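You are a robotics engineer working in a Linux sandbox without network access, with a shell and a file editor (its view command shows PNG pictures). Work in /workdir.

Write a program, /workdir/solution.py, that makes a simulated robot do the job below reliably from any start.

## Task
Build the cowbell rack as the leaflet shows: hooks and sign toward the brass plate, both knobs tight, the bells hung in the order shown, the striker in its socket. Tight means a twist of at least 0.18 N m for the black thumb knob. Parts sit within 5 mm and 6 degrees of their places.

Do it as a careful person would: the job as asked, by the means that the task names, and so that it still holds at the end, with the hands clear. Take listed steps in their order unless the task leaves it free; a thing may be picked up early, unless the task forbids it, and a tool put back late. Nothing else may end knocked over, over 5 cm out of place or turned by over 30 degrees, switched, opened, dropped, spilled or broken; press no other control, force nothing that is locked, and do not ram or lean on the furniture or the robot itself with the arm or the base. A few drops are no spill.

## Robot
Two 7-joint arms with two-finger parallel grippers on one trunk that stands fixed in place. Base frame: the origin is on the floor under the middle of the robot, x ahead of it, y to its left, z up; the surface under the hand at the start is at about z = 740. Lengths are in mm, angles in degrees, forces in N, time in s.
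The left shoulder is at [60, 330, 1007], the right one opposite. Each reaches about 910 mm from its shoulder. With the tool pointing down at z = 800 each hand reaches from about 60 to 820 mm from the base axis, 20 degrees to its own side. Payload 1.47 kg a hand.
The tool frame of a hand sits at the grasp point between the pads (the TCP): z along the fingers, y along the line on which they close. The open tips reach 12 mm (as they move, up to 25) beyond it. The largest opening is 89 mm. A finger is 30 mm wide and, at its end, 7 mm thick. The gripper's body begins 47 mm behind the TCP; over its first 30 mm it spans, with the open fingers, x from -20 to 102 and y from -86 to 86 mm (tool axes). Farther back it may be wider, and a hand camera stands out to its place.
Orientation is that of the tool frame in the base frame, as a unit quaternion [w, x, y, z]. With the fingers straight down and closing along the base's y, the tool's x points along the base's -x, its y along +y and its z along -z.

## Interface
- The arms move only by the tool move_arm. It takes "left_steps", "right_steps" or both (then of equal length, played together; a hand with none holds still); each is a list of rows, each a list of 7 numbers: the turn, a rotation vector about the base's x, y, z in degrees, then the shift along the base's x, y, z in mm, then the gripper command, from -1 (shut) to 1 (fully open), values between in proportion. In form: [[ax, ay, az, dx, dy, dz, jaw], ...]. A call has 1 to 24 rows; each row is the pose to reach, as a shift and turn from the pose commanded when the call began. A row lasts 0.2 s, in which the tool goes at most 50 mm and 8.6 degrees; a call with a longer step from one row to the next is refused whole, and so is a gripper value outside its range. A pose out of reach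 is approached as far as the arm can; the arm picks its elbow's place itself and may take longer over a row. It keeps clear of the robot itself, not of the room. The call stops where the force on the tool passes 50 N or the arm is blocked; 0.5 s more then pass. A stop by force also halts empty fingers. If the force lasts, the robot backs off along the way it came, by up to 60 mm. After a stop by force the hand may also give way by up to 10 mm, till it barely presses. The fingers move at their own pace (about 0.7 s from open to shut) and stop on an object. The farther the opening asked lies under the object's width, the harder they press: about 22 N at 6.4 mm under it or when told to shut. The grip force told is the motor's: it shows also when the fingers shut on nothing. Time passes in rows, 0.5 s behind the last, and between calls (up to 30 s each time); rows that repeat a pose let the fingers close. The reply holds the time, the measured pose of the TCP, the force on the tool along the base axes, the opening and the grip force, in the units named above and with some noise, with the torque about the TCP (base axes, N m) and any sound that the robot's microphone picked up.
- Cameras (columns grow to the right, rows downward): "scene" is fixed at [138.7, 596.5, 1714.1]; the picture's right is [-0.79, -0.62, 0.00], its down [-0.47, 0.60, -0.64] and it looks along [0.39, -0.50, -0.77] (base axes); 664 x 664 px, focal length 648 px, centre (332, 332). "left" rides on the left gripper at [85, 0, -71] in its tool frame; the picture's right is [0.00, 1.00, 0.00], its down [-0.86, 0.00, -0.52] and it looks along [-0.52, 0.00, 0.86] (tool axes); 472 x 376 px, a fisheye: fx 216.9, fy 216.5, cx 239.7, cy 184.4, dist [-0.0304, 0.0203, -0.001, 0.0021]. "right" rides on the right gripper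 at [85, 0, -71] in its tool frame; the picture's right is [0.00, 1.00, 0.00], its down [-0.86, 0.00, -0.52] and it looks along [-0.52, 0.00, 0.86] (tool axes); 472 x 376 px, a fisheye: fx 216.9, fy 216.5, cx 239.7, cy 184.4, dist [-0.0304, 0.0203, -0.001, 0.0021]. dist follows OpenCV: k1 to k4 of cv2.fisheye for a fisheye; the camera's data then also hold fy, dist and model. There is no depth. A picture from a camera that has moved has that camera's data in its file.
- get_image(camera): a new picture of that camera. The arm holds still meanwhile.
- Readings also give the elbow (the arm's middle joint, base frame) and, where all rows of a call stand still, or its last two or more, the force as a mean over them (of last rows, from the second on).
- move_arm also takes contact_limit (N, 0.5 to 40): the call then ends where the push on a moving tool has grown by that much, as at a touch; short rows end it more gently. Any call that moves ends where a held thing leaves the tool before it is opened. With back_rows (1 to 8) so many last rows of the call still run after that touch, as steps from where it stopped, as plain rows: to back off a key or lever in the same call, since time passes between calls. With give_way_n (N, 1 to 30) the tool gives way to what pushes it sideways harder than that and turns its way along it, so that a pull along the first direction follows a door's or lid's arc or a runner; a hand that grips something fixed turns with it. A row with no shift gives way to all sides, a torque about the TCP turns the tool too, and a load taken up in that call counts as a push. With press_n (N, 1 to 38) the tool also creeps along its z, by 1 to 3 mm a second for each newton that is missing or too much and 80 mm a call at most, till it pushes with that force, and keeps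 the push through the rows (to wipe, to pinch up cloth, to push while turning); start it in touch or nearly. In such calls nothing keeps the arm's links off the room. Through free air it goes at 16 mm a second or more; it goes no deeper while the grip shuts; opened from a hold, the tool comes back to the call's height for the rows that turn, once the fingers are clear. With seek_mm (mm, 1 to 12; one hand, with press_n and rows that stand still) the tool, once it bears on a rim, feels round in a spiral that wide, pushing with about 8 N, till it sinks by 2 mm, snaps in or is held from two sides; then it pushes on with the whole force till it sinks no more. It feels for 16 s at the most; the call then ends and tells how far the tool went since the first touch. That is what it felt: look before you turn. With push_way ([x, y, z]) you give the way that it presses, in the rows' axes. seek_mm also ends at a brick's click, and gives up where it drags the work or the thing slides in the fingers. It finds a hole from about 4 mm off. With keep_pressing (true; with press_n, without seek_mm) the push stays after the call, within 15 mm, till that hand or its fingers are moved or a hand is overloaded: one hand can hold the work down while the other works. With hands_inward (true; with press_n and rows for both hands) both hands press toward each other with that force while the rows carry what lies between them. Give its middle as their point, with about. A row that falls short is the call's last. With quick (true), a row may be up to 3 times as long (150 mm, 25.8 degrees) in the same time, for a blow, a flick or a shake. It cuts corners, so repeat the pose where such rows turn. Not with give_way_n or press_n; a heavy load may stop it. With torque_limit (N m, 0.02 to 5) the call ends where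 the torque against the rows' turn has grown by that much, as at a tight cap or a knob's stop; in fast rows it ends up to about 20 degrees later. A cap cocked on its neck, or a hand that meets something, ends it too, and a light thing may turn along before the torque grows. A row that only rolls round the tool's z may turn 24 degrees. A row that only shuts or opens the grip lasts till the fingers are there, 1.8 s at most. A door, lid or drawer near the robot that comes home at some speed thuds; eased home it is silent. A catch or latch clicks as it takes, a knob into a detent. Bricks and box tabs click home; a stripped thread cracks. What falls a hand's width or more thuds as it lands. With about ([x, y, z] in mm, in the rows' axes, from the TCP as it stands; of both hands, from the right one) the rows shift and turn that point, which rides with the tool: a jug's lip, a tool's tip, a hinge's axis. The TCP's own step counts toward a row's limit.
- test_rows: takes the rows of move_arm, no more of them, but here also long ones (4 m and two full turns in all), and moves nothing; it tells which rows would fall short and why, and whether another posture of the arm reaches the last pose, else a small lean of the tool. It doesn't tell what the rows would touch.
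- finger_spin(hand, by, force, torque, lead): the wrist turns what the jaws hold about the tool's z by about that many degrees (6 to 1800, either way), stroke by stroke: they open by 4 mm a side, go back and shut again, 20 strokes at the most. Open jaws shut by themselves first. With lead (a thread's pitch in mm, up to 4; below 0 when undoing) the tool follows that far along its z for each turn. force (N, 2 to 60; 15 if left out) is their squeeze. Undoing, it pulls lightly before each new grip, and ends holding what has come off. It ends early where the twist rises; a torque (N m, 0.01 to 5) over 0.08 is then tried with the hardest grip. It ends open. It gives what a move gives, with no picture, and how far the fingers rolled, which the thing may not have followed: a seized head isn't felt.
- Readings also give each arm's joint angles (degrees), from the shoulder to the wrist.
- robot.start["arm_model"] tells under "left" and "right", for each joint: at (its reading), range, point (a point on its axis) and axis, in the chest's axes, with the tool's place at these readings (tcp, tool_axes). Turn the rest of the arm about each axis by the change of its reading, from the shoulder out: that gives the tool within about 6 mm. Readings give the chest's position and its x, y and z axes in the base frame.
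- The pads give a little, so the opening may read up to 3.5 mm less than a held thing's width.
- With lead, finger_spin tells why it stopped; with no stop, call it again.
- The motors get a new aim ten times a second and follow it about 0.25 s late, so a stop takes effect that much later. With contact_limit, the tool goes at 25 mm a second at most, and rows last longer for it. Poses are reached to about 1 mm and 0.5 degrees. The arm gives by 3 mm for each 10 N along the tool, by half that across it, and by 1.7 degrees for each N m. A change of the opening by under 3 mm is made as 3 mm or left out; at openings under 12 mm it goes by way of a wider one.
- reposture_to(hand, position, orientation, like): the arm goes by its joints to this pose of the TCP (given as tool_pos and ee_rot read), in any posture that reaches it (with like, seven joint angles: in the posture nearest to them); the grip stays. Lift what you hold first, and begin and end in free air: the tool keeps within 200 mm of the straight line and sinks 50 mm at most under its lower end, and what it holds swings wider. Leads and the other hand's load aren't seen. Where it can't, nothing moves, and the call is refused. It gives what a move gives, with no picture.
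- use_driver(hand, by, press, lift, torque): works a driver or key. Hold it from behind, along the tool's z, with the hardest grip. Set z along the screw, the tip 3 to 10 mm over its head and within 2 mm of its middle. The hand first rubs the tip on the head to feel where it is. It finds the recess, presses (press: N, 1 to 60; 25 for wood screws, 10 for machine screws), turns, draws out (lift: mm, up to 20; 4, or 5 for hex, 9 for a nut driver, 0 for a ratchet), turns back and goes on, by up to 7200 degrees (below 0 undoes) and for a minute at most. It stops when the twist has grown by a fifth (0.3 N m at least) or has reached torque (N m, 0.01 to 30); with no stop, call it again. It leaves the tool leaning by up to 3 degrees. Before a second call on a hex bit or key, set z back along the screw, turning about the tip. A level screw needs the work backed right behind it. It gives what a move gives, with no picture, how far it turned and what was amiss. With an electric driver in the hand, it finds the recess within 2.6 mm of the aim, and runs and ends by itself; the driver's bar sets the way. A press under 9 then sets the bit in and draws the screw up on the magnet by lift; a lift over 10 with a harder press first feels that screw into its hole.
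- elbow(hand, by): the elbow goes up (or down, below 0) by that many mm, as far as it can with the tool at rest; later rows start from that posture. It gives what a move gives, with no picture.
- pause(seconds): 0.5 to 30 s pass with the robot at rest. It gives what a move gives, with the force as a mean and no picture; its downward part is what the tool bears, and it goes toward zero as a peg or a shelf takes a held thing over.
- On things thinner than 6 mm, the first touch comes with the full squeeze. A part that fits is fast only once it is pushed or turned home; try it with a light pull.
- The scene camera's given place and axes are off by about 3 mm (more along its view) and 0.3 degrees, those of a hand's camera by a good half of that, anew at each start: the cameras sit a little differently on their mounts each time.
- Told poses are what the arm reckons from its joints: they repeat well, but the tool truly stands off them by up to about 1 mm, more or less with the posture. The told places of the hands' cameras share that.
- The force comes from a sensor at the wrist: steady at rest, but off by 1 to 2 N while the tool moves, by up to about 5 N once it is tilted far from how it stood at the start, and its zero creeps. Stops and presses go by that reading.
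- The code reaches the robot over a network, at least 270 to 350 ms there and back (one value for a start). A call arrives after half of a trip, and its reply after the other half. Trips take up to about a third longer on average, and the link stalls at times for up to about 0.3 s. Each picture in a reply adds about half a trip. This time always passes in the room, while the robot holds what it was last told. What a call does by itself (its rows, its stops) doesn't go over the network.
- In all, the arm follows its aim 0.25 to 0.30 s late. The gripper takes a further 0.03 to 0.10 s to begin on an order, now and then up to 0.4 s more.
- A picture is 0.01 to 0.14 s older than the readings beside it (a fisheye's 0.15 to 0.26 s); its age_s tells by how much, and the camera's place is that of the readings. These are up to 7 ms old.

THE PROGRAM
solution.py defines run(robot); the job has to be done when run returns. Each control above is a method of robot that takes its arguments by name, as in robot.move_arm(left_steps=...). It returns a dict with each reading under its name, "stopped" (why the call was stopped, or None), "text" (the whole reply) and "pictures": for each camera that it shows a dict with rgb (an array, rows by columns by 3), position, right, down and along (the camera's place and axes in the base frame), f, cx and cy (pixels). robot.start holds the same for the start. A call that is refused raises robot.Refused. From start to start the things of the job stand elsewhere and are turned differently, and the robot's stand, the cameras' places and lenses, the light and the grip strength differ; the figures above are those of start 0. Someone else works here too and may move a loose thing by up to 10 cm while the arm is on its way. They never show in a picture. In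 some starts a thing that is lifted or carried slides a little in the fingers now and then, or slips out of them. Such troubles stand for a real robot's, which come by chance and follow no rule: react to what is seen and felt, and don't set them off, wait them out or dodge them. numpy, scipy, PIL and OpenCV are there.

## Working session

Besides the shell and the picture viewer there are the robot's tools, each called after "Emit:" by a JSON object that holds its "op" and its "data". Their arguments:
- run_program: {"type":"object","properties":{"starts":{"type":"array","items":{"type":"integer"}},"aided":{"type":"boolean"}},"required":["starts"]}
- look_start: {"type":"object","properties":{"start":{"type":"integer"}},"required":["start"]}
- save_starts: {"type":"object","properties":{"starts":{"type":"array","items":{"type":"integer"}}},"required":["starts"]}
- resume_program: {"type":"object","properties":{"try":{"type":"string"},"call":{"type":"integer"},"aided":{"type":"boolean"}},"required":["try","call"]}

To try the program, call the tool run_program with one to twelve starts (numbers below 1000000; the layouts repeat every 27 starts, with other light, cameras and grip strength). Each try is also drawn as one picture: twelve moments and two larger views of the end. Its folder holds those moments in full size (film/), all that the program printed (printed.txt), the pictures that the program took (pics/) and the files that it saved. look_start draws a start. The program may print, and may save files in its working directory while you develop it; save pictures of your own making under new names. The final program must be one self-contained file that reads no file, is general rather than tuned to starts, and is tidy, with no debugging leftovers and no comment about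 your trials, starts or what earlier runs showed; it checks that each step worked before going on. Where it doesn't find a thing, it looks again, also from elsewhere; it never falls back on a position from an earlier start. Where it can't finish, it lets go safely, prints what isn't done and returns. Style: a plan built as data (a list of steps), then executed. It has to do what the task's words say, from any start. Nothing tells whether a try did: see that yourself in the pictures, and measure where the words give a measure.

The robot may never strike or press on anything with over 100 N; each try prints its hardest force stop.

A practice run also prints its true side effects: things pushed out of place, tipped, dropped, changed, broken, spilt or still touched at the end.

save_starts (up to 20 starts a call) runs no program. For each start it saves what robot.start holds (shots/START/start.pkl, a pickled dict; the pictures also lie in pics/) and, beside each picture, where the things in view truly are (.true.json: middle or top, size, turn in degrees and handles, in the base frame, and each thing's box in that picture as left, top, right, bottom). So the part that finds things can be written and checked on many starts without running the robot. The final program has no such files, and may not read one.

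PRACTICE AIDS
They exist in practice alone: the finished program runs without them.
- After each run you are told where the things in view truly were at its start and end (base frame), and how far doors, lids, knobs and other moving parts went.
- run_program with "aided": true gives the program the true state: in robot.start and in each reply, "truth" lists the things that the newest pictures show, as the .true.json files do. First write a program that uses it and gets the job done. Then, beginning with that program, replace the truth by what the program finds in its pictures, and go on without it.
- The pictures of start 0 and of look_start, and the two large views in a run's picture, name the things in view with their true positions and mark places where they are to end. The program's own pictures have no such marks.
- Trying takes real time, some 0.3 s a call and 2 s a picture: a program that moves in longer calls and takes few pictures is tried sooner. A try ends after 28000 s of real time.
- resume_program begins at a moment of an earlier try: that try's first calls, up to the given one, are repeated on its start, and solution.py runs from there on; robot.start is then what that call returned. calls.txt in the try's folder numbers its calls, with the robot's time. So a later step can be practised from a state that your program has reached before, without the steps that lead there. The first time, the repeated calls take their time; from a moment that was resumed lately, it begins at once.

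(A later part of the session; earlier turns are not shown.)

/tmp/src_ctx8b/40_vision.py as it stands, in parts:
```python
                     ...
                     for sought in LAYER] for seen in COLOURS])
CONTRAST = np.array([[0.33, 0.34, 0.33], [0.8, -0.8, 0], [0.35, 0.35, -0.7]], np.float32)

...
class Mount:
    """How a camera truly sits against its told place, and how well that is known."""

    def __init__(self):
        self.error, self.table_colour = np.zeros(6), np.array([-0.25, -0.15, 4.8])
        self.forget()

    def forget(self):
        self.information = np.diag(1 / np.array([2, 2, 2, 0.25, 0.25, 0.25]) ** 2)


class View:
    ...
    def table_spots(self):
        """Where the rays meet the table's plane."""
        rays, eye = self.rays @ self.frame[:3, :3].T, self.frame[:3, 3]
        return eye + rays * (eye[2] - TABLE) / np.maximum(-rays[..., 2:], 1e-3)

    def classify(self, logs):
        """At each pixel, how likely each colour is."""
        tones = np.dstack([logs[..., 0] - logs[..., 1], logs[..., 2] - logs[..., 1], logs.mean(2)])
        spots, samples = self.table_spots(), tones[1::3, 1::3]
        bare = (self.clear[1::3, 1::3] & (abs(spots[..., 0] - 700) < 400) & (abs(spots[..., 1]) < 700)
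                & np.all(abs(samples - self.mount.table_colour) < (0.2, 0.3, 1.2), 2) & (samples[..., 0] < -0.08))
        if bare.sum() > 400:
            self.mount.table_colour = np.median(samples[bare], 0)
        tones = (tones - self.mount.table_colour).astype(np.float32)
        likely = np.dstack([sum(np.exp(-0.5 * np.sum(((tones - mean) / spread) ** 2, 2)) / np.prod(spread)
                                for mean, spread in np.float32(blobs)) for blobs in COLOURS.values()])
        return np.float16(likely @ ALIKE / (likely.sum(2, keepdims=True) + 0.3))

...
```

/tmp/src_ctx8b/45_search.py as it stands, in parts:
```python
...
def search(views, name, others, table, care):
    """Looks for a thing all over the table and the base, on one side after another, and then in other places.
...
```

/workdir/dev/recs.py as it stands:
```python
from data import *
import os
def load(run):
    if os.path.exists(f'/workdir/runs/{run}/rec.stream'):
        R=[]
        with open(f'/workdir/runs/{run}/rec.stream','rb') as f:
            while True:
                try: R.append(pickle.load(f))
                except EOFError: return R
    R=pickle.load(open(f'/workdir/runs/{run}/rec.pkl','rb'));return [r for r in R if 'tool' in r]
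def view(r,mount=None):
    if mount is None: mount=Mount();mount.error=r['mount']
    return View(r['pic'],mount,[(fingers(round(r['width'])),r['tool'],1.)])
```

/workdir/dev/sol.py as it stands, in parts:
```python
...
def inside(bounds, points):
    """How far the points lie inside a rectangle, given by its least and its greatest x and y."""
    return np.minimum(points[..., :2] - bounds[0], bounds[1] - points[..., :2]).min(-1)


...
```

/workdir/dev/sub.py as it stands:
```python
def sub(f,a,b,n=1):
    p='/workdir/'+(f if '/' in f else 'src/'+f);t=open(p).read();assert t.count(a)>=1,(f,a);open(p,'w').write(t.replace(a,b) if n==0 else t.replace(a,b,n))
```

```bash
cd /workdir && cp dev/sol.py /tmp/sol_old.py && cat dev/par.sh && python - <<'E'
import sys;sys.path.insert(0,'dev')
from sub import sub
sub('src/40_vision.py','''        self.error, self.table_colour = np.zeros(6), np.array([-0.25, -0.15, 4.8])''','''        self.error, self.table_colour = np.zeros(6), None''')
sub('src/40_vision.py','''    """How a camera truly sits against its told place, and how well that is known."""''','''    """How a camera truly sits against its told place, how well that is known, and how it renders the table."""''')
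sub('src/40_vision.py','''        """At each pixel, how likely each colour is."""
        tones = np.dstack([logs[..., 0] - logs[..., 1], logs[..., 2] - logs[..., 1], logs.mean(2)])
        spots, samples = self.table_spots(), tones[1::3, 1::3]
        bare = (self.clear[1::3, 1::3] & (abs(spots[..., 0] - 700) < 400) & (abs(spots[..., 1]) < 700)
                & np.all(abs(samples - self.mount.table_colour) < (0.2, 0.3, 1.2), 2) & (samples[..., 0] < -0.08))
        if bare.sum() > 400:
            self.mount.table_colour = np.median(samples[bare], 0)
''','''        """At each pixel, how likely each colour is. A camera's first picture has to show mostly table."""
        tones = np.dstack([logs[..., 0] - logs[..., 1], logs[..., 2] - logs[..., 1], logs.mean(2)])
        clear = self.clear[1::3, 1::3]
        samples, inward = tones[1::3, 1::3][clear], inside(TABLE_CORE, self.table_spots()[clear])
        if self.mount.table_colour is None:
            self.mount.table_colour = np.median(samples[inward > 0], 0)
        for _ in range(2):
            red, blue, light = (samples - self.mount.table_colour).T
            bare = (inward > -150) & (abs(red + blue) < 0.11) & (abs(red - blue) < 0.3) & (abs(light) < 1.2)
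            if bare.sum() > 400:
                self.mount.table_colour = np.median(samples[bare], 0)
''')
sub('src/40_vision.py','''CONTRAST = np''','''TABLE_CORE = np.array([(490, -540), (990, 540)])
CONTRAST = np''')
E
python build.py; sed -n 1,30p dev/data.py; sed -n 150,190p runs/024_start89/log.txt | sed -E 's/ mount \[.*//' | cut -c1-190
```

```text
#!/bin/bash
# usage: par.sh script a b c ... : splits the arguments over two processes
s=$1; shift; n=$(( ($#+1)/2 )); export OMP_NUM_THREADS=1 OPENBLAS_NUM_THREADS=1
python $s "${@:1:$n}" > /tmp/a.txt 2>&1 & python $s "${@:$((n+1))}" > /tmp/b.txt 2>&1; wait; cat /tmp/a.txt /tmp/b.txt
1984 lines
import sys,pickle,json; sys.path.insert(0,'/workdir/dev')
from sol import *
from mont import mont
np.set_printoptions(suppress=True,precision=2,linewidth=170)
def tool(r,h): return pose(r[h+'_tool_pos'],Rotation.from_quat(r[h+'_ee_rot'],scalar_first=True).as_matrix())
def views_of(L,mounts=None):
    mounts=mounts or {h:Mount() for h in HANDS}
    return [View(r['pictures'][c],mounts[c],[(fingers(round(r[c+'_grip_width'])),tool(r,c),1.)]) for c,r in L if c!='scene']
def truth_of(items):
    out={};seen=set()
    for t in items:
        key=(t['name'],tuple(t['centre']))
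        if key in seen: continue
        seen.add(key);n=t['name']
        k=[k for k in KINDS if k not in out and (k.split()[0] in n.split() if 'bell' in k else k.split()[-1] in n.split())]
        if not k: continue
        F=standing(*t['centre'][:2],t['foot_top_z'][0],t['yaw'])
        out[k[0]]=F@pose((0,21.5,0)) if k[0]=='beam' else F
    if 'holder' not in out and 'striker' in out: out['holder']=out['striker']@standing(0,0,-12,90)
    return out
def draw(v,things,scale=2,gamma=.8,only=None):
    im=cv2.resize(v.lens['rgb'][:315],None,fx=scale,fy=scale,interpolation=cv2.INTER_CUBIC);im=((im/255.)**gamma*255).astype('u1')
    for n,F in things.items():
        if only and n not in only: continue
        e=v.edges(KINDS[n].shape,F,v.frame,screens_of(without(things,n)),2)
        for u in v.project(e[0],v.frame) if e else []: cv2.circle(im,tuple(np.rint((u+.5)*scale-.5).astype(int)),0,(0,255,255),-1)
    return im
import glob
def layout(s):
    items=[]
[256 3075s]  FIND second knob
[264 3141s]   track second knob 2 0.02 [ 714.9 -326.3  928. ] [  0.    0.  -76.4] moved [-0.8  0.3 -0. ] [ 0. -0. -0.] | truth d[   5.1   44.3 -168. ] yaw -111.0 tilt 0
[264 3143s]   search second knob 2 0.61 [ 719.8 -280.9  760. ] [ -0.    0.  171.9] | truth d[ 0.2 -1.1  0. ] yaw -111.0 tilt 0
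[264 3145s] TROUBLE no hand can bring the second knob to its place [(array([ 674.6, -374.9,  915.3]), [7.0, 36.5, -25.8, 78.5, 35.4, 76.4, 113.6], 88.3)] 
[264 3145s]  FIND second knob
[271 3206s]   track second knob 2 0.02 [ 714.7 -326.6  928. ] [  0.    0.  -76.4] moved [-0.9 -0.1 -0. ] [ 0. -0. -0.] | truth d[   5.3   44.6 -168. ] yaw -111.0 tilt 0
[271 3208s]   search second knob 2 0.58 [ 720.  -281.4  760. ] [-0.  -0.  25.3] | truth d[-0.  -0.6  0. ] yaw -111.0 tilt 0
[276 3248s]   track second knob 4 0.02 [ 715.5 -327.   928. ] [  0.    0.  -76.4] moved [-0.2 -0.4 -0. ] [ 0. -0. -0.] | truth d[   4.5   45.  -168. ] yaw -111.0 tilt 0
[276 3250s]   search second knob 4 0.65 [ 720.4 -281.1  760. ] [-0.   0.   8.2] | truth d[-0.4 -0.9  0. ] yaw -111.0 tilt 0
[276 3253s] TROUBLE no hand can bring the second knob to its place [(array([ 750.5, -195.7,  988.7]), [23.0, 42.3, -11.8, 57.8, -9.8, 70.6, -2.4], 88.3)] 
[276 3253s]  FIND second knob
[281 3291s]   track second knob 2 0.07 [ 717.7 -325.   928. ] [  0.    0.  -76.4] moved [2.  1.5 0. ] [0. 0. 0.] | truth d[   2.3   43.  -168. ] yaw -111.0 tilt 0
[281 3292s]   search second knob 2 0.68 [ 720.2 -281.3  760. ] [-0.   0.  -5.6] | truth d[-0.2 -0.7 -0. ] yaw -111.0 tilt 0
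[281 3294s] TROUBLE no hand can bring the second knob to its place [(array([ 741.2, -406.3,  999.1]), [-4.1, 35.0, -11.5, 67.9, 25.2, 68.2, 19.8], 88.3)] 
[281 3294s]  FIND second knob
[287 3334s]   track second knob 2 0.05 [ 716.1 -323.1  928. ] [  0.    0.  -76.4] moved [ 0.4  3.4 -0. ] [-0. -0. -0.] | truth d[   3.9   41.1 -168. ] yaw -111.0 tilt 0
[287 3335s]   search second knob 2 0.74 [ 719.9 -281.1  760. ] [  0.    0.  166.5] | truth d[ 0.1 -0.9  0. ] yaw -111.0 tilt 0
[287 3338s] TROUBLE no hand can bring the second knob to its place [(array([ 619.4, -319.6,  913.2]), [27.3, 9.7, -26.5, 123.0, 8.1, 28.4, 135.5], 88.3)] 
[287 3338s]  FIND second knob
[292 3373s]   track second knob 2 0.07 [ 714.2 -322.8  928. ] [  0.    0.  -76.4] moved [-1.5  3.7 -0. ] [-0. -0. -0.] | truth d[   5.8   40.8 -168. ] yaw -111.0 tilt 0
[292 3374s]   search second knob 2 0.72 [ 720. -281.  760.] [-0.   0.   2.3] | truth d[-0. -1.  0.] yaw -111.0 tilt 0
[292 3376s] TROUBLE no hand can bring the second knob to its place [(array([ 740.4, -406.2,  999.1]), [-1.1, 35.8, -16.5, 67.1, 28.3, 69.7, 18.2], 88.3)] 
[292 3376s]  FIND second knob
[296 3412s]   track second knob 2 0.05 [ 717.1 -323.5  928. ] [  0.    0.  -76.4] moved [ 1.4  3.  -0. ] [-0. -0. -0.] | truth d[   2.9   41.5 -168. ] yaw -111.0 tilt 0
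[296 3413s]   search second knob 2 0.74 [ 720.  -280.9  760. ] [-0.   0.   3.6] | truth d[ 0.  -1.1  0. ] yaw -111.0 tilt 0
[296 3415s] TROUBLE no hand can bring the second knob to its place [(array([ 618.8, -319.2,  913. ]), [33.9, 10.2, -33.2, 122.9, 9.5, 28.9, 134.8], 88.8)] 
[296 3415s]  FIND second knob
[301 3457s]   track second knob 2 0.05 [ 715.6 -323.5  928. ] [  0.    0.  -76.4] moved [-0.1  3.1 -0. ] [-0. -0. -0.] | truth d[   4.4   41.5 -168. ] yaw -111.0 tilt 0
[301 3457s]   search second knob 2 0.77 [ 720. -281.  760.] [ -0.    0.  166.5] | truth d[-0. -1.  0.] yaw -111.0 tilt 0
[301 3460s] TROUBLE no hand can bring the second knob to its place [(array([ 740.4, -406.5,  999. ]), [-2.2, 35.4, -14.7, 67.6, 27.4, 69.0, 18.7], 88.8)] 
[301 3460s]  FIND second knob
[306 3507s]   track second knob 2 0.05 [ 715.7 -323.5  928. ] [  0.    0.  -76.4] moved [ 0.  3. -0.] [-0. -0. -0.] | truth d[   4.3   41.5 -168. ] yaw -111.0 tilt 0
[306 3508s]   search second knob 2 0.75 [ 720.3 -280.9  760. ] [ -0.   -0.  -16.8] | truth d[-0.3 -1.1  0. ] yaw -111.0 tilt 0
[306 3510s] TROUBLE no hand can bring the second knob to its place [(array([ 618.9, -319.6,  913.4]), [35.1, 10.4, -34.4, 122.8, 10.5, 28.9, 133.7], 88.3)] 
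[309 3556s] MAIN DONE 4 t 985.3
[309 3560s] TRUTH [('slate rack base', [653.0, -170.0, 765.0], -77.0, 0), ('oak post', [714.0, -327.0, 849.0], -77.0, 0), ('oak post', [636.0, -1.0, 848.0], -77.0, 0), ('hook beam', [654.0, 
[309 3560s] END {'first post', 'beam', 'second post', 'first knob'} t 985.3
```

```bash
cd /workdir && (T=$(ls -d runs/019_* runs/020_* runs/024_* | sed 's/runs.//'); OMP_NUM_THREADS=1 OPENBLAS_NUM_THREADS=1 python dev/t_survey.py $T 0 1 2 3 4 5 6 7 8 9 10 11 > /tmp/survey_new.txt 2>&1 &) ; sed -n 100,150p runs/024_start89/log.txt | sed -E 's/ mount \[.*//' | cut -c1-230; ls runs/024_start89/*.pkl
```

```text
[174 2359s]   track second knob 1 0.78 [ 361.1 -162.8  740. ] [-0.   0.  34.3] moved [ 0.1 -0.6 -0. ] [ 0.  0. -0.] | truth d[-0.1 -1.2  0. ] yaw 140.0 tilt 0
[176 2369s]     move_arm right {'contact_limit': 5} [ 361.5 -162.7  767. ] F [0.0, 0.6, -0.3] T [-0.11, 0.0, 0.02] w 46.0   
[179 2384s]   hold second knob | truth d[-0.5 -0.6  1. ] yaw 140.0 tilt 0
[179 2384s]  plan second knob held right pinch (0, 0, 9) from [ 361.  -163.1  797.3   34.3   -0.1    0.2] to [ 716.3 -327.4  956.3   -1.5    0.     0. ] 
[183 2414s]   track beam 1 0.70 [ 676.7 -164.3  910. ] [  0.    0.  -76.5] moved [ 0.1 -0.3  0. ] [0. 0. 0.] | truth d[-0.9 -0.7 -0.5] yaw -77.0 tilt 0
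[183 2414s]   hold second knob | truth d[0.1 0.2 2.4] yaw 104.0 tilt 0 beam | truth d[-1.2 -0.4 -0.5] yaw -77.0 tilt 0
[185 2428s]     move_arm right {'contact_limit': 4} [ 718.  -328.   964.1] F [0.0, 0.6, 0.0] T [-0.12, -0.01, 0.02] w 27.6 stopped in row 8 (right hand): the force on the tool changed by as much as was asked; the commanded pose no
[186 2505s]     finger_spin right {'by': 1080, 'force': 20, 'lead': 1.0, 'torque': 0.25} [ 718.9 -327.7  961.4] F [0.2, 0.9, 0.3] T [-0.13, 0.01, 0.01] w 0.0 the grip shut on nothing thud {'fingers rolled': 160.0, 'strokes': 2}
[187 2515s]     finger_spin right {'by': 1080, 'force': 20, 'lead': 1.0, 'torque': 0.25} [ 718.9 -327.7  961.5] F [0.1, 0.7, -0.3] T [-0.11, 0.01, 0.02] w 0.0 the grip shut on nothing  {'fingers rolled': 0.0, 'strokes': 0}
[188 2530s]     finger_spin right {'by': 1080, 'force': 20, 'lead': 1.0, 'torque': 0.25} [ 718.9 -327.7  961.5] F [0.1, 0.7, -0.4] T [-0.13, 0.0, 0.01] w 0.0 the jaws are shut, and hold nothing  {'fingers rolled': 0.0, 'strokes': 
[189 2545s]     finger_spin right {'by': 1080, 'force': 20, 'lead': 1.0, 'torque': 0.25} [ 718.9 -327.7  961.5] F [0.2, 0.7, -0.1] T [-0.12, 0.02, 0.01] w 0.0 the jaws are shut, and hold nothing  {'fingers rolled': 0.0, 'strokes':
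[190 2561s]     finger_spin right {'by': 1080, 'force': 20, 'lead': 1.0, 'torque': 0.25} [ 718.9 -327.7  961.5] F [0.1, 0.7, -0.3] T [-0.12, 0.01, 0.01] w 0.0 the jaws are shut, and hold nothing  {'fingers rolled': 0.0, 'strokes':
[193 2574s]  plan second knob  right pinch (0, 0, 9) from [ 716.3 -328.   955.4   -1.5    0.     0. ] to [ 716.3 -328.   955.4   -1.5    0.     0. ] 
[195 2583s]   track second knob 1 0.01 [ 716.  -327.3  927.9] [ 0.   0.  -1.5] moved [-0.3  0.6 -0. ] [ 0. -0. -0.] | truth d[   4.    45.3 -167.9] yaw -111.0 tilt 0
[195 2583s] TROUBLE the second knob is not where it was [(array([ 716.2, -328.5,  992.5]), [-0.2, 41.4, 0.7, 53.7, -0.6, 85.1, 1.8], 45.6)] 
[195 2583s]  FIND second knob
[204 2648s]   track second knob 2 0.02 [ 714.9 -328.4  927.9] [  0.    0.  -76.5] moved [-1.4 -0.4 -0. ] [ 0. -0. -0.] | truth d[   5.1   46.4 -167.9] yaw -111.0 tilt 0
[204 2649s]   search second knob 2 0.50 [ 717.4 -279.8  782. ] [180.  -1.   0.] | truth d[ 2.6 -2.2  0. ] yaw -111.0 tilt 0
[214 2752s]   track second knob 4 0.02 [ 714.9 -328.3  927.9] [  0.    0.  -76.5] moved [-1.4 -0.4 -0. ] [ 0. -0. -0.] | truth d[   5.1   46.4 -167.9] yaw -111.0 tilt 0
[214 2754s]   search second knob 4 0.63 [ 720.2 -280.8  760. ] [-0.   0.  -2.3] | truth d[-0.2 -1.2  0. ] yaw -111.0 tilt 0
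[214 2757s] TROUBLE no hand can bring the second knob to its place [(array([ 747.7, -194.5,  994.2]), [11.5, 41.6, 9.4, 57.5, -25.0, 73.4, 3.8], 88.8)] 
[214 2757s]  FIND second knob
[219 2792s]   track second knob 2 0.05 [ 716.  -328.9  927.9] [  0.    0.  -76.5] moved [-0.3 -0.9 -0. ] [-0.  0.  0.] | truth d[   4.    46.9 -167.9] yaw -111.0 tilt 0
[219 2793s]   search second knob 2 0.66 [ 720.3 -281.5  760. ] [ -0.    0.  -24.7] | truth d[-0.3 -0.5 -0. ] yaw -111.0 tilt 0
[219 2795s] TROUBLE no hand can bring the second knob to its place [(array([ 740.8, -405.7,  999. ]), [-18.5, 35.1, 10.9, 68.1, 11.0, 66.1, 26.4], 88.3)] 
[219 2795s]  FIND second knob
[225 2831s]   track second knob 2 0.05 [ 716.1 -325.9  927.9] [  0.    0.  -76.5] moved [-0.2  2.1 -0. ] [-0. -0. -0.] | truth d[   3.9   43.9 -167.9] yaw -111.0 tilt 0
[225 2832s]   search second knob 2 0.73 [ 720.5 -280.8  760. ] [-0.   0.   3.5] | truth d[-0.5 -1.2  0. ] yaw -111.0 tilt 0
[225 2834s] TROUBLE no hand can bring the second knob to its place [(array([ 619.7, -319.9,  913.1]), [4.5, 8.7, -3.4, 122.9, 0.1, 28.3, 140.8], 88.3)] 
[225 2834s]  FIND second knob
[231 2866s]   track second knob 2 0.05 [ 714.2 -327.6  927.9] [  0.    0.  -76.5] moved [-2.1  0.4 -0. ] [-0. -0. -0.] | truth d[   5.8   45.6 -167.9] yaw -111.0 tilt 0
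[231 2866s]   search second knob 2 0.75 [ 720.1 -280.9  760. ] [-0.   0.   5.2] | truth d[-0.1 -1.1  0. ] yaw -111.0 tilt 0
[231 2869s] TROUBLE no hand can bring the second knob to its place [(array([ 740.5, -406.1,  999.5]), [-17.3, 35.1, 8.9, 67.7, 12.5, 66.7, 25.7], 88.8)] 
[231 2869s]  FIND second knob
[237 2903s]   track second knob 2 0.06 [ 714.5 -326.8  927.9] [  0.    0.  -76.5] moved [-1.8  1.2 -0. ] [-0. -0. -0.] | truth d[   5.5   44.8 -167.9] yaw -111.0 tilt 0
[237 2904s]   search second knob 2 0.75 [ 720.1 -281.   760. ] [  0.    0.  166.5] | truth d[-0.1 -1.   0. ] yaw -111.0 tilt 0
[237 2907s] TROUBLE no hand can bring the second knob to its place [(array([ 619.3, -319.1,  913.1]), [3.9, 8.7, -2.8, 123.1, 0.1, 28.1, 141.2], 88.8)] 
[237 2907s]  FIND second knob
[242 2943s]   track second knob 2 0.04 [ 717.4 -323.7  927.9] [  0.    0.  -76.5] moved [ 1.1  4.3 -0. ] [-0. -0. -0.] | truth d[   2.6   41.7 -167.9] yaw -111.0 tilt 0
[242 2943s]   search second knob 2 0.72 [ 720.3 -281.1  760. ] [ -0.    0.  166.1] | truth d[-0.3 -0.9  0. ] yaw -111.0 tilt 0
[242 2946s] TROUBLE no hand can bring the second knob to its place [(array([ 740.3, -405.7,  999.5]), [-17.5, 34.8, 9.4, 68.3, 12.1, 66.2, 25.8], 88.3)] 
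[242 2946s]  FIND second knob
[246 2981s]   track second knob 2 0.05 [ 716.1 -323.5  927.9] [  0.    0.  -76.5] moved [-0.2  4.5 -0. ] [-0. -0. -0.] | truth d[   3.9   41.5 -167.9] yaw -111.0 tilt 0
[246 2982s]   search second knob 2 0.76 [ 720.1 -281.2  760. ] [  0.    0.  155.5] | truth d[-0.1 -0.8  0. ] yaw -111.0 tilt 0
[246 2985s] TROUBLE no hand can bring the second knob to its place [(array([ 619.5, -319.4,  913.2]), [7.4, 8.9, -6.4, 122.7, 1.5, 28.8, 140.2], 88.8)] 
[249 3020s] STEP review
[256 3075s]   track base 2 0.66 [ 653.7 -168.5  740. ] [  0.    0.  -76.5] moved [-1.2  0.8 -0. ] [-0.   0.  -0.3] | truth d[-0.7 -1.5  0. ] yaw -77.0 tilt 0
[256 3075s]  misfit first knob 0.14 [-168.4   -0.4   18. ] [ -0.1   0.  104.3]
[256 3075s]   inspect first knob True 0.65 | truth d[-0.4 -1.4 -0.1] yaw 75.0 tilt 0
[256 3075s] STEP second knob
[256 3075s]  FIND second knob
runs/024_start89/plan214.pkl
runs/024_start89/plan219.pkl
runs/024_start89/plan225.pkl
runs/024_start89/plan231.pkl
runs/024_start89/plan237.pkl
runs/024_start89/plan242.pkl
runs/024_start89/plan246.pkl
runs/024_start89/plan264.pkl
runs/024_start89/plan276.pkl
runs/024_start89/plan281.pkl
runs/024_start89/plan287.pkl
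runs/024_start89/plan292.pkl
runs/024_start89/plan296.pkl
runs/024_start89/plan301.pkl
runs/024_start89/plan306.pkl
```

```bash
cd /workdir && cat src/50_planning.py src/60_arms.py
```

```text
# ---------------------------------------------------------------------------------------------------- planning

PARK = {hand: pose((330, 450 * SIDE[hand], 1070), tool_axes(0)) for hand in HANDS}
WAY_HEIGHT, RELAY_COST = TABLE + 95, 130.0
STANCE_SCALE = np.array([1, 1, 1, 2.5, 3, 3])

# Where on the pads a pinch may lie, along the tool's x and z, and what that costs.
PAD_SPOTS = ((0, 10, 0), (0, 18.5, 8), (-7, 18.5, 25), (7, 18.5, 25), (-9, 21, 60), (9, 21, 60),
             (-3.5, 21, 90), (3.5, 21, 90))


@dataclass(eq=False)
class Grasp:
    """A way to hold a thing: the tool's pose in its frame, how far the fingers must back off to clear it, and
    the least room that the hand needs beside other things."""
    frame: np.ndarray
    pinch: Pinch
    back: float
    cost: float = 0.0
    room: float = 2.0

    @property
    def centred(self):
        """Whether the tool's axis is the thing's."""
        return length(self.frame[:2, 3]) < 2 and self.frame[2, 2] < -0.998


@dataclass(eq=False)
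class Hold:
    name: str
    hand: str
    grasp: Grasp

    @property
    def boxes(self):
        """The held thing's boxes in the tool's frame."""
        return boxes_of([(KINDS[self.name].shape, inverse(self.grasp.frame))])


@dataclass(eq=False)
class Station:
    """A pose at which a thing is taken or left, the shifts by which it comes clear, and if it is spun there."""
    frame: np.ndarray
    way: np.ndarray
    cost: float = 0.0
    spun: bool = False


@dataclass(eq=False)
class Leg:
    """One carry, between poses of the thing that are twins of the stations'."""
    hand: str
    grasp: Grasp
    start: np.ndarray
    end: np.ndarray
    target: Station


@lru_cache(maxsize=None)
def grasps_of(kind, awkward=False):
    """The ways to hold a thing: the easy ones, or all of them with the jaws barely open."""
    grasps, boxes = [], kind.shape.boxes
    for pinch in (replace(pinch, play=6) if awkward else pinch for pinch in kind.pinches):
        options = []
        for side, angle, (aside, depth, cost) in product((1, -1), range(0, 360, 10), PAD_SPOTS):
            y = side * np.eye(3)[pinch.axis]
            z = turn(angle * y) @ np.roll(y, 1)
            frame = pose(pinch.centre, np.c_[np.cross(y, z), y, z]) @ pose((-aside, 0, -depth))
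            points = carry(inverse(frame), kind.shape.edges[0])
            back = 37 - points[abs(points[:, 0]) < 28, 2].min(initial=0)
            options.append(Grasp(frame, pinch, back, pinch.cost + cost))
        frames, halves = gripper(pinch.opening, pinch.width + 6).boxes
        room = clearance((np.array([grasp.frame for grasp in options])[:, None] @ frames, halves), boxes)
        grasps += [grasp for grasp, free in zip(options, room > 2.5) if free and grasp.back < 125]
    return [grasp for grasp in grasps if awkward or max(grasp.pinch.cost, grasp.cost - grasp.pinch.cost) < 90]


def cheapest_chain(costs, grasp_costs, station_costs, targets):
    """The cheapest carries from the first station to a target, as (from, to, grasp), and their cost."""
    best, chains = np.r_[0, np.full(len(costs) - 1, np.inf)], [[]] * len(costs)
    for _ in range(5):
        taken = best[:, None] + costs
        origins, totals = taken.argmin(0), taken.min(0) + grasp_costs + costs + station_costs[:, None]
        chains = [chains[origins[g]] + [(origins[g], to, g)] if totals[to, g] < best[to] else chains[to]
                  for to, g in enumerate(totals.argmin(1))]
        best = np.minimum(best, totals.min(1))
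    end = 1 + np.argmin(best[1:1 + targets])
    return chains[end], best[end]


class Scene:
    """The things' poses and the table's bounds, and what a hand can do among them while the other is parked."""

    def __init__(self, things, table):
        self.things, self.table, self.dead_ends = things, table, []
        self.random = np.random.default_rng(0)

    def obstacles(self, hand, *leave_out):
        middle, (depth, width) = self.table.mean(0), np.ptp(self.table, axis=0) / 2
        room = [box(None, depth + 10, width + 10, TABLE - 60, TABLE, middle)]
        room += [box(None, depth + 150, 50, TABLE, TABLE + 300, middle + (0, side * (width + 80))) for side in (-1, 1)]
        room += [box(None, 90, 90, TABLE, TABLE + 300, shoulder(arm)) for arm in HANDS]
        things = [(KINDS[name].shape, frame) for name, frame in without(self.things, *leave_out).items()]
        frames, halves = boxes_of([(Shape(room), np.eye(4)), *things])
        idle = HANDS[hand == 'left']
        arm, arm_halves = Postures(idle, PARK[idle][None]).boxes(gripper(FULL_OPENING))
        return np.concatenate([frames, arm[0]]), np.concatenate([halves, arm_halves + 25])

    def grasp_costs(self, hand, name, grasps, station, check=True):
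        """What each grasp costs at a station, with the twin that suits it best; `check` looks for collisions too."""
        tools = (station.frame @ KINDS[name].twins)[:, None] @ np.array([grasp.frame for grasp in grasps])
        costs = np.full(tools.shape[:2], np.inf)
        suited = [not station.spun or grasp.centred for grasp in grasps]
        twin, index = np.nonzero((-tools[..., 2, 2] > np.cos(np.radians(MOST_LEAN))) & suited)
        tools, (backs, needs) = tools[twin, index], np.array([(grasp.back, grasp.room) for grasp in grasps])[index].T
        stops = np.stack([tools, backed(tools, backs), *(shifted(tools, shift) for shift in station.way)])
        postures = Postures(hand, stops.reshape(-1, 4, 4))
        strain = np.where(postures.slack() > 0, postures.strain(), np.inf).reshape(stops.shape[:2]).max(0)
        for dead_end in (tool for arm, tool in self.dead_ends if arm == hand):
            strain += 150 * np.any(length(((stops - dead_end) @ np.diag([60, 60, 60, 1])), (-2, -1)) < 40, 0)
        obstacles = self.obstacles(hand, name) if check else None
        for pinch in {grasp.pinch for grasp in grasps} if check else ():
            chosen = np.isfinite(strain) & np.array([grasp.pinch is pinch for grasp in grasps])[index]
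            shape = gripper(pinch.opening, pinch.width)
            room = clearance(Postures(hand, stops[:, chosen].reshape(-1, 4, 4)).boxes(shape), obstacles, 14)
            room = room.reshape(len(stops), -1).min(0)
            overhead = clearance(Postures(hand, shifted(stops[1, chosen], 45 * UP)).boxes(shape), obstacles, 14)
            strain[chosen] += np.where(room > needs[chosen], 2.5 * (14 - room) + 3 * (14 - overhead), np.inf)
        costs[twin, index] = strain
        return costs.min(0), costs.argmin(0)

    def efforts(self, name, station, check=True):
        """What it costs each hand, the nearer one first, to hold a thing at a station in the best way."""
        grasps = grasps_of(KINDS[name])
        for hand in sorted(HANDS, key=lambda hand: -SIDE[hand] * station.frame[1, 3]):
            yield np.min(self.grasp_costs(hand, name, grasps, station, check)[0] + [grasp.cost for grasp in grasps])

    def stages(self):
        """Each step with its station, and the scene as it will be when the step begins."""
        things = dict(self.things)
        for step in PLAN:
            station = step.station(things)
            yield step, station, Scene(dict(things), self.table)
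            things[step.part] = station.frame

    def carry_plan(self, name, source, targets, hold=None, doubt=0.0):
        """The first leg of the best way to bring a thing to a target.

        `hold` tells how it is held, if it is; `doubt` shuffles the choice after a failure.
        """
        for awkward in (False, True):
            leg = self.first_leg(name, grasps_of(KINDS[name], awkward), source, targets, hold, doubt)
            if leg:
                return leg
        raise Trouble(f'no hand can bring the {name} to its place')

    def first_leg(self, name, grasps, source, targets, hold, doubt):
        """The cheapest way with these grasps, if need be by putting the thing down in between, begins so."""
        kind, grasps = KINDS[name], grasps + ([hold.grasp] if hold else [])
        own = np.tile([grasp.cost for grasp in grasps], 2) + self.random.uniform(0, doubt, 2 * len(grasps))
        stations, known, checked = [source, *targets], {}, set()
        if hold:
            for arm, hand in enumerate(HANDS):
                held = (np.arange(len(grasps)) == len(grasps) - 1) & (hand == hold.hand)
                known[0, arm] = np.where(held, 0, np.inf), np.zeros(len(grasps), int)
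            checked = set(known)
        for relayed in (False, True):
            stations += self.relays(name) if relayed else []
            for i, arm in product(range(len(stations)), range(2)):
                if (i, arm) not in known:
                    known[i, arm] = self.grasp_costs(HANDS[arm], name, grasps, stations[i], False)
            extra = np.array([station.cost for station in stations]) + self.random.uniform(0, doubt, len(stations))
            while True:
                costs = np.array([np.r_[known[i, 0][0], known[i, 1][0]] for i in range(len(stations))])
                chain, total = cheapest_chain(costs, own, extra, len(targets))
                unchecked = {(i, g // len(grasps)) for *ends, g in chain for i in ends} - checked
                for i, arm in unchecked:
                    known[i, arm] = self.grasp_costs(HANDS[arm], name, grasps, stations[i])
                checked |= unchecked
                if not unchecked:
                    break
            if chain and (relayed or total < RELAY_COST + 60):
                arm, g = divmod(chain[0][2], len(grasps))
                ends = [stations[i].frame @ kind.twins[known[i, arm][1][g]] for i in chain[0][:2]]
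                return Leg(HANDS[arm], grasps[g], *ends, stations[chain[0][1]])
        return None

    def relays(self, name, keep_out=None):
        """Good places to put a thing down at, on the table or on the base, but not on the points to keep out of.

        What is upright is kept upright.
        """
        kind, cells = KINDS[name], grid(self.table, 5)
        size = len(np.unique(cells[:, 1])), len(np.unique(cells[:, 0]))
        solids = [carry(frame, np.vstack(rings)) for other, frame in without(self.things, name).items()
                  for _, *rings in KINDS[other].shape.solids] + ([] if keep_out is None else [keep_out])
        levels = {TABLE: inside(self.table, cells) > 20}
        if keep_out is None and 'base' in self.things:
            levels[TABLE + PLATE - 0.8] = inside(PLATE_BOUNDS, carry(inverse(self.things['base']), cells)) > 0
        rooms = []
        for level, free in levels.items():
            free = np.uint8(free).reshape(size)
            for solid in solids:
                if solid[:, 2].max() > level + 0.6:
                    cv2.fillConvexPoly(free, cv2.convexHull(np.int32(np.rint((solid[:, :2] - self.table[0]) / 5))), 0)
            rooms.append(5 * cv2.distanceTransform(free, cv2.DIST_L2, 5))
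        spots = np.concatenate([cells[::3] * (1, 1, 0) + level * UP for level in levels])
        far = [(length((spots - shoulder(hand))[:, :2]) - 600).clip(0) for hand in HANDS]
        near = 0.03 * length(spots - self.things[name][:3, 3]) + 0.3 * (450 - spots[:, 0]).clip(0)
        stations = []
        for rest in kind.rests if self.things[name][2, 2] < 0.7 else kind.rests[:1]:
            for yaw in np.arange(0, 360 / kind.folds if abs(rest[2, 2]) > 0.99 else 360, 30 - 15 * (name == 'beam')):
                frame = standing(0, 0, 0, yaw) @ rest
                outline = carry(frame, kind.shape.edges[0][::len(kind.shape.edges[0]) // 60])
                pixels = (cells[::3, None, :2] + outline[:, :2] - self.table[0]) / 5
                room = np.concatenate([View.pick(image, pixels).min(1) for image in rooms])
                crowded = np.where(room > 12, (55 - room).clip(0), np.inf)
                for best in {np.argmin(crowded + near + 0.4 * reach) for reach in (*far, sum(far))}:
                    if np.isfinite(crowded[best]):
                        stations.append(Station(shifted(frame, spots[best]), 30 * UP[None], RELAY_COST + crowded[best]))
        return stations

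    def route(self, hand, start, goal, opening, hold=None):
        """Stances by way of which the tool goes from one pose to another, up first and clear of everything."""
        obstacles, shape, load = self.obstacles(hand, hold and hold.name), gripper(opening), hold and hold.boxes
        ends = np.array([stance_of(hand, start), stance_of(hand, goal)])

        def margins(stances):
            postures = Postures(hand, tools_at(stances))
            frames, halves = boxes = postures.boxes(shape, load)
            lowest = (frames[..., 2, 3] - dot(abs(frames[..., 2, :3]), halves)).min(1)
            return np.c_[clearance(boxes, obstacles), postures.slack(), lowest - WAY_HEIGHT]

        def free(stances, room):
            away = (stances[:, None] - ends) * STANCE_SCALE
            gains = np.dstack([0.15 * length(away), 0.05 * length(away), 2 * length(away[..., :2]).clip(35) - 70])
            return np.all(margins(stances) >= (at_ends - 2 + gains).min(1).clip(None, (room, 0, 0)), 1)

        at_ends = margins(ends)
        raised = [np.r_[end[:3] + rise * UP + inward * unit((shoulder(hand) - end[:3]) * (1, 1, 0)), end[3:]]
                  for end in ends for rise in (35, 70, 120, 190) for inward in (0, 30)]
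        for count, spread, room in ((30, 0.6, 18), (90, 1.2, 18), (90, 0.4, 8), (120, 1, 5)):
            loose = ends[0] + self.random.uniform(-0.2, 1.2, (6 * count, 1)).clip(0, 1) * (ends[1] - ends[0])
            loose += self.random.normal(size=loose.shape) * spread * np.array([100, 100, 0, 50, 15, 15])
            loose[:, 2] = self.random.uniform(WAY_HEIGHT, 1150, len(loose))
            nodes = np.vstack([raised, loose])
            nodes = np.vstack([ends, nodes[free(nodes, room)][:count + len(raised)]])
            lengths, tried = length((nodes[:, None] - nodes) * STANCE_SCALE) + 60, set()
            while True:
                before = dijkstra(lengths, indices=1, return_predecessors=True)[1]
                path = [0]
                while path[-1] > 1 or len(path) == 1:
                    path.append(before[path[-1]])
                if path[-1] < 0:
                    break
                for a, b in set(zip(path, path[1:])) - tried:
                    tried.add((a, b))
                    if not free(np.linspace(nodes[a], nodes[b], int(lengths[a, b] / 10)), room).all():
                        lengths[a, b] = lengths[b, a] = np.inf
                if np.isfinite(lengths[path[:-1], path[1:]]).all():
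                    return nodes[path]
        raise Trouble(f'the {hand} hand finds no clear way')

    def vantages(self, point, distance, tools, seen_from, subject, hold):
        """Hands and poses, best first, from which a camera sees a point well and not as it was seen before."""
        leans = [(0, 0, 0), *(turn(way * UP)[:, 0] * lean for way in range(0, 360, 45) for lean in (20, 40))]
        axes = np.array([tool_axes(yaw, lean) for yaw in range(0, 360, 20) for lean in leans])
        sights, options = axes @ CAMERA[:3, 2], []
        for (hand, tool), span in product(tools.items(), (distance, 1.3 * distance, 1.7 * distance)):
            eyes = point - span * sights
            postures = Postures(hand, pose(eyes - axes @ CAMERA[:3, 3], axes))
            costs = (0.4 * postures.strain() + abs(angle_between(sights, -UP) - 35) + 60 * span / distance
                     + 0.06 * length(postures.tools[:, :3, 3] - tool[:3, 3]) + 0.1 * length(turn_of(axes @ tool[:3, :3].T))
                     + sum(2 * (55 - angle_between(eyes - point, eye - point)).clip(0) for eye in seen_from)
                     + 25 * (gap(tool, PARK[hand])[0] < 5)
                     + 150 * hidden(point, eyes, screens_of(without(self.things, subject, hold and hold.name))))
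            fine = (postures.slack() > 8) & (postures.tools[:, 2, 3] > TABLE + 70)
            boxes = postures.boxes(gripper(FULL_OPENING), hold and hold.boxes)
            fine &= clearance(boxes, self.obstacles(hand, hold and hold.name)) >= 25
            options += [(cost, hand, frame) for cost, frame in zip(costs[fine], postures.tools[fine])]
        return [option[1:] for option in sorted(options, key=lambda option: option[0])]
# ---------------------------------------------------------------------------------------------------- the arms

class Arms:
    """The robot, moved by poses of its tools. `aims` are the commanded poses, from which the rows count."""

    def __init__(self, robot):
        self.robot, self.readings = robot, robot.start
        self.aims = {hand: self.tool(hand) for hand in HANDS}
        self.jaws = dict.fromkeys(HANDS, FULL_OPENING)
        self.mounts = {hand: Mount() for hand in HANDS}
        self.balked = set()

    def call(self, arm, control, **arguments):
        """Works a control of an arm, and tells why it stopped early, if it did."""
        try:
            self.readings = getattr(self.robot, control)(**arguments)
        except self.robot.Refused as refusal:
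            raise Trouble(f'{control} was refused: {refusal}') from None
        self.aims[arm] = self.tool(arm)
        return self.readings['stopped'] or ''

    def tool(self, hand):
        w, x, y, z = self.readings[f'{hand}_ee_rot']
        return pose(self.readings[f'{hand}_tool_pos'], Rotation.from_quat((x, y, z, w)).as_matrix())

    def width(self, hand):
        return self.readings[f'{hand}_grip_width']

    def torque(self, hand):
        return np.array(self.readings[f'{hand}_torque'])

    def parked(self, hand):
        return max(gap(self.tool(hand), PARK[hand])) < 5

    def look(self, hand):
        picture = self.robot.get_image(camera=hand)['pictures'][hand]
        return View(picture, self.mounts[hand], [(fingers(round(self.width(hand))), self.tool(hand), 1.0)])

    def play(self, hand, tools, **options):
        """One call that takes the tool through the poses and lets it come to rest."""
        aim, tools = self.aims[hand], np.array([*tools, tools[-1]])
        rows = np.c_[turn_of(tools[:, :3, :3] @ aim[:3, :3].T), tools[:, :3, 3] - aim[:3, 3],
                     np.full(len(tools), min(2 * self.jaws[hand] / FULL_OPENING - 1, 1))]
        stopped = self.call(hand, 'move_arm', **{f'{hand}_steps': rows.tolist()}, **options)
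        if 'left the tool' in stopped:
            raise Trouble(f'a part slipped out of the {hand} hand')
        if not stopped and 'press_n' not in options:
            self.aims[hand] = tools[-1]
        return stopped

    def way(self, hand, goal):
        """The tool's stance and its change on the shortest way to a pose."""
        start = stance_of(hand, self.tool(hand))
        change = stance_of(hand, goal) - start
        change[3] = wrap(change[3])
        return start, change

    def move(self, hand, goal):
        """Moves straight through free air, setting off and arriving softly, and corrects what it misses by."""
        distance, angle = gap(self.aims[hand], goal)
        for _ in range(3 if distance > 0.3 or angle > 0.1 else 0):
            start, change = self.way(hand, goal)
            count = 1 + int(max(length(change[:3]) / 28, (abs(change[3]) + length(change[4:])) / 5))
            shares = (1 - np.cos(np.arange(1, count + 1) * np.pi / count)) / 2
            if self.play(hand, tools_at(start + shares[:, None] * change)):
                raise Trouble(f'the {hand} arm was stopped on its way')
            distance, angle = gap(self.tool(hand), goal)
            arrived = distance < 1.6 and angle < 0.7
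            self.aims[hand] = between(goal, self.tool(hand), 0.3 if arrived else 1)
            if arrived:
                break
        if distance > 5 or angle > 3:
            raise Trouble(f'the {hand} arm fell short')

    def travel(self, hand, stances):
        for start, end in zip(stances, stances[1:]):
            change = end - start
            count = 1 + int(max(length(change[:3]) / 560, (abs(change[3]) + length(change[4:])) / 98))
            for stance in np.linspace(start, end, count + 1)[1:]:
                self.move(hand, tools_at(stance))

    def feel(self, hand, goal, limit, stride=4.0):
        """Moves slowly toward a pose until the tool meets so many newtons; tells how far it stays from it."""
        start, change = self.way(hand, goal)
        count = min(1 + int(length(change[:3]) / stride), 23)
        self.play(hand, tools_at(np.linspace(start, start + change, count + 1)[1:]), contact_limit=limit)
        return gap(self.tool(hand), goal)[0]

    def seek(self, hand, force):
        """Presses down and feels round for a hole."""
        self.play(hand, [self.tool(hand)], press_n=force, seek_mm=6, push_way=[0, 0, -1])

    def spin(self, hand, degrees, **options):
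        """Turns the held knob along its thread."""
        return self.call(hand, 'finger_spin', hand=hand, by=degrees, force=20, lead=float(np.sign(degrees)), **options)

    def set_jaws(self, hand, opening):
        self.jaws[hand] = opening
        self.play(hand, [self.tool(hand)])

    def straighten(self, hand):
        """Takes the arm, which is high up and free, to its parking pose with the elbow up and nothing wound."""
        x, y, z, w = Rotation.from_matrix(PARK[hand][:3, :3]).as_quat()
        self.call(hand, 'reposture_to', hand=hand, position=PARK[hand][:3, 3].tolist(), orientation=[w, x, y, z],
                  like=[-24, -35, 0, 130, 0, 85, -24])
        self.balked.discard(hand)

    def wound(self, hand):
        """Whether the arm has drifted far from its plain posture, or has balked at a way."""
        joints = self.readings[f'{hand}_joint angles']
        return hand in self.balked or max(abs(joints[0]), 20 - joints[1], abs(joints[2]), abs(joints[4])) > 100
```

```bash
cd /workdir && cat > dev/t_knobs.py <<'E'
import re,glob,numpy as np
def vec(s): return np.array([float(x) for x in s.split()])
for f in sorted(glob.glob('runs/02[04]_*/log.txt')):
    L=open(f).read().split('\n')
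    for i,l in enumerate(L):
        if "'contact_limit': 4}" in l:
            p=vec(re.search(r"\} \[([^\]]*)\]",l).group(1));F=re.search(r"F (\[[^\]]*\])",l).group(1)
            h=[x for x in L[max(0,i-5):i] if ' hold ' in x and 'knob' in x][-1:]
            ds=re.findall(r"truth d\[([^\]]*)\]",h[0]) if h else []
            pl=[x for x in L[max(0,i-8):i] if ' plan ' in x][-1:]
            to=vec(re.search(r"to \[([^\]]*)\]",pl[0]).group(1)) if pl else np.zeros(6)
            nx=[]
            for x in L[i+1:i+7]:
                if 'finger_spin' in x or 'seek' in x:
                    q=vec(re.search(r"\} \[([^\]]*)\]",x).group(1));w=re.search(r" w ([\d.]+)",x).group(1)
                    nx.append(('seek' if 'seek' in x else 'T' if 'rose' in x else 'X' if 'nothing' in x else 's')+f'{q[2]-p[2]:.1f}'+(f'({q[0]-p[0]:.1f},{q[1]-p[1]:.1f})' if not nx else ''))
                else: break
            print(f[5:17].replace('start',''),l.split()[0],p[2],np.round(p-to[:3],1),[' '.join(d.split()) for d in ds],*nx)
E
python dev/t_knobs.py
```

```text
020_54/ [175 961.7 [ 0.  -1.   6.1] ['-0.9 -0.4 0.3', '-0.2 0.3 -0.5'] s-3.0(-2.2,0.9) s-6.1 T-6.4
020_54/ [227 961.0 [ 0.4 -0.1  4.7] ['0. -0.1 0.2', '-0.2 -0.3 -0.5'] s-1.9(-5.0,1.7) s-2.4 T-2.3
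020_55/ [425 961.5 [ 0.1 -0.1  6.9] ['1.3 -0.5 -0.4', '1. -0. -0.5'] s-1.5(1.1,0.7) s-2.3 T-2.5
020_55/ [483 961.8 [-0.1  0.7  5.8] ['1.9 0.5 -0.3', '1.3 -0.1 -0.5'] s-2.8(0.4,-1.5) s-4.4 T-4.3
020_56/ [138 961.6 [2.1 0.9 6. ] ['-1.2 0.6 -0.3', '-1.7 0.6 -0.5'] s-1.6(-2.2,2.2) s-2.8 T-2.7
020_56/ [189 962.0 [0.3 0.3 6.3] ['0.3 1.3 0.3', '-1.1 0.7 -0.5'] s-2.1(0.9,-0.5) s-4.0 T-4.8
020_58/ [284 961.2 [-0.1  0.   4.7] ['1.2 -0.8 0.6', '1. -0.4 -0.5'] s-1.0(-1.7,1.2) s-3.3 T-3.8
020_58/ [377 961.7 [-1.1  0.5  4.6] ['2.8 0.3 2.2', '0. 0.7 -0.5'] s-1.8(1.5,-1.3) s-4.0 T-4.2
020_61/ [169 961.4 [-1.  -0.6  6. ] ['2.5 -0. 0.4', '1.2 -0.6 -0.5'] s-0.7(0.2,-2.0) s-1.7 T-1.9
020_61/ [237 961.6 [-0.6 -0.4  4.6] ['2.7 -0.3 1.1', '1.6 0.1 -0.5'] s-2.3(0.6,-0.1) s-3.9 T-4.0
020_64/ [267 961.6 [0.  1.8 6.2] ['-0.3 0.1 0.3', '-0.2 -0.3 -0.5'] s-3.5(0.4,-1.2) s-5.6 T-6.9
020_64/ [316 967.4 [ 0.2 -0.8 10.3] ['-0.6 0.8 -0.3', '-0.7 1.5 -0.5'] s-1.8(0.1,-1.7) s-2.8 T-2.4
020_66/ [243 961.3 [1.3 0.4 5.7] ['1. 0.6 0.1', '0.2 0.6 -0.5'] s-2.2(0.5,-1.4) s-3.7 T-4.4
020_66/ [291 961.9 [-1.3  0.2  5.9] ['1.8 0.1 -0.8', '1.8 -0.3 -0.5'] s-1.7(2.2,-0.7) s-4.2 T-4.5
020_69/ [184 961.4 [ 0.1 -1.9  6.4] ['0.6 -0.7 -0.7', '0.5 0.2 -0.5'] s-2.4(2.4,-1.5) s-3.6 T-3.8
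020_69/ [233 961.3 [0.7 1.  5.5] ['0.1 -0.6 -0.3', '-0.3 -1.5 -0.5'] s-2.7(-0.7,0.6) s-6.2 T-5.7
020_73/ [290 961.4 [1.1 0.4 6.9] ['0.6 0. 0.8', '-0.6 0.7 0.5'] s-1.7(0.5,-0.6) s-2.5 T-2.0
020_73/ [341 962.0 [0.1 0.  5.7] ['0.4 0.6 0.2', '-0.6 0.7 -0.5'] s-2.4(-0.8,0.3) s-4.1 T-4.3
020_74/ [159 964.5 [2.  0.3 9.4] ['-0.8 0.6 -0.6', '0.9 -0.1 -0.5'] s-1.1(1.7,-0.3) s-1.7 T-2.5
020_74/ [204 961.3 [ 0.  -1.3  5.9] ['0.9 0.7 0.4', '0.1 0.2 -0.5'] s-2.4(1.6,-1.3) s-4.4 T-5.2
020_75/ [426 961.7 [ 2.1 -0.5  4.8] ['1.4 0.5 0.3', '0.9 0.5 -0.5'] s-2.4(-3.5,0.4) s-4.3 T-4.2
020_75/ [473 961.7 [1.4 0.1 5.7] ['0.6 -1.2 0.3', '1.1 -0.5 -0.5'] s-2.6(0.5,0.8) s-4.7 T-5.2
020_78/ [153 962.3 [-1.2 -1.   6.2] ['1.4 0.4 0.2', '0.4 0.7 -0.5'] s-2.2(1.3,1.4) s-4.7 T-5.8
020_78/ [200 961.5 [ 0.9 -0.1  6. ] ['0.4 0.9 0.1', '0.4 -0.2 -0.5'] s-1.7(1.7,-1.7) s-2.7 T-3.0
024_103 [179 961.4 [ 1.2 -0.4  5.3] ['-0.6 0.2 0.4', '-0.3 0.6 -0.5'] s-1.7(-0.9,0.5) s-2.6 T-2.2
024_103 [226 961.5 [1.2 1.1 4.6] ['0.8 0.1 0.2', '-0.2 -1.4 -0.5'] s-4.1(-2.7,0.4) s-7.2 T-8.1
024_104 [132 962.0 [0.  0.4 6.3] ['0.3 1.1 0.3', '-0.1 0.8 -0.5'] s-3.1(-1.4,1.8) s-4.9 T-5.4
024_104 [189 961.8 [-0.3  1.3  5.2] ['0. -0. 1.', '0.4 -0.3 -0.5'] s-2.8(-1.6,0.7) s-5.3 T-5.5
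024_104 [385 962.9 [-3.2  0.9  7.2] ['0.4 0.1 0.2', '-0.4 1. -0.5'] s-2.8(-0.4,-0.6) s-4.3 T-4.8
024_107 [234 961.6 [0.4 0.6 5.5] ['0.9 -0.6 0.', '1.3 0.3 -0.5'] s-3.3(-1.1,-0.3) s-4.8 T-4.9
024_107 [257 961.6 [1.3 0.8 5.5] ['-0.2 -0.1 0.3', '-1.1 0.4 -0.5'] s-2.5(-1.8,1.6) s-4.0 T-4.7
024_86/ [148 962.1 [-1.2 -1.8  7. ] ['0.3 0.9 -0.4', '0.6 0.5 -0.5'] s-1.5(-0.2,0.1) s-2.4 T-2.5
024_86/ [176 962.0 [0.3 0.5 5.9] ['-0.5 -0.1 0.', '0. -0.1 -0.5'] s-2.2(-1.9,0.2) s-4.6 T-4.8
024_89/ [161 961.7 [0.4 0.2 4.5] ['0.6 0.2 1.7', '-0.9 -1.1 -0.5'] s-3.7(-2.1,0.1) s-7.1 T-7.7
024_89/ [185 964.1 [ 1.7 -0.6  7.8] ['0.1 0.2 2.4', '-1.2 -0.4 -0.5'] X-2.7(0.9,0.3) X-2.6 X-2.6 X-2.6 X-2.6
024_90/ [158 961.7 [0.  0.9 5.6] ['0.5 -0. 0.1', '0.4 1. -0.5'] s-2.9(-0.5,-0.2) s-4.9 T-5.7
024_90/ [185 965.0 [-0.4  0.7  8.6] ['1.8 1.7 0.9', '0.9 0.4 -0.5'] seek-3.3(-3.8,1.1) s-6.2 s-7.7 T-7.6
024_92/ [153 961.7 [-0.2  1.   5.7] ['0.4 0.5 0.1', '-0. 0.4 -0.5'] s-2.6(-0.7,0.4) s-4.9 T-4.7
024_92/ [179 962.7 [1.9 1.  6. ] ['-1.3 -0.4 -0.5', '-0.5 -0.5 -0.5'] s-3.5(-1.2,2.0) s-7.1 T-7.4
024_94/ [115 961.1 [-0.5 -0.5  6.1] ['-0.4 0.5 0.6', '-0.8 0.4 0.5'] s-1.8(-1.0,0.9) s-4.5 T-4.1
024_94/ [162 962.1 [0.8 0.  5.8] ['0.1 -0.1 0.7', '-1.2 0.1 -0.5'] s-3.3(-2.5,0.3) s-5.9 T-5.0
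024_97/ [134 961.4 [0.1 1.2 5.2] ['-0.9 -1.1 0.6', '-1. -0.5 -0.5'] s-2.4(-1.6,0.3) s-3.6 T-3.3
024_97/ [181 964.5 [-0.5 -0.5  8. ] ['2.2 1.7 1.7', '0.9 0.9 -0.5'] s-2.7(-1.9,1.2) s-5.8 T-7.3
024_98/ [254 961.8 [-0.6 -0.2  5. ] ['-0.5 -0.6 0.4', '-1.4 -0.5 -0.7'] s-4.0(-4.4,-0.4) s-5.9 T-6.3
024_98/ [300 962.1 [ 0.4 -1.1  4.5] ['-0.1 -0.3 0.7', '-1.1 -0.6 -0.7'] s-4.0(-2.2,2.6) s-6.3 T-7.4
024_99/ [192 961.6 [0.  0.  4.8] ['0.5 0.2 1.', '0.9 -0.2 -0.5'] s-2.2(0.0,0.6) s-3.6 T-3.9
024_99/ [219 961.5 [ 0.7 -0.4  6.3] ['0. 0.5 0.3', '0.3 0.2 -0.5'] s-3.0(0.1,0.5) s-5.7 T-6.1
```

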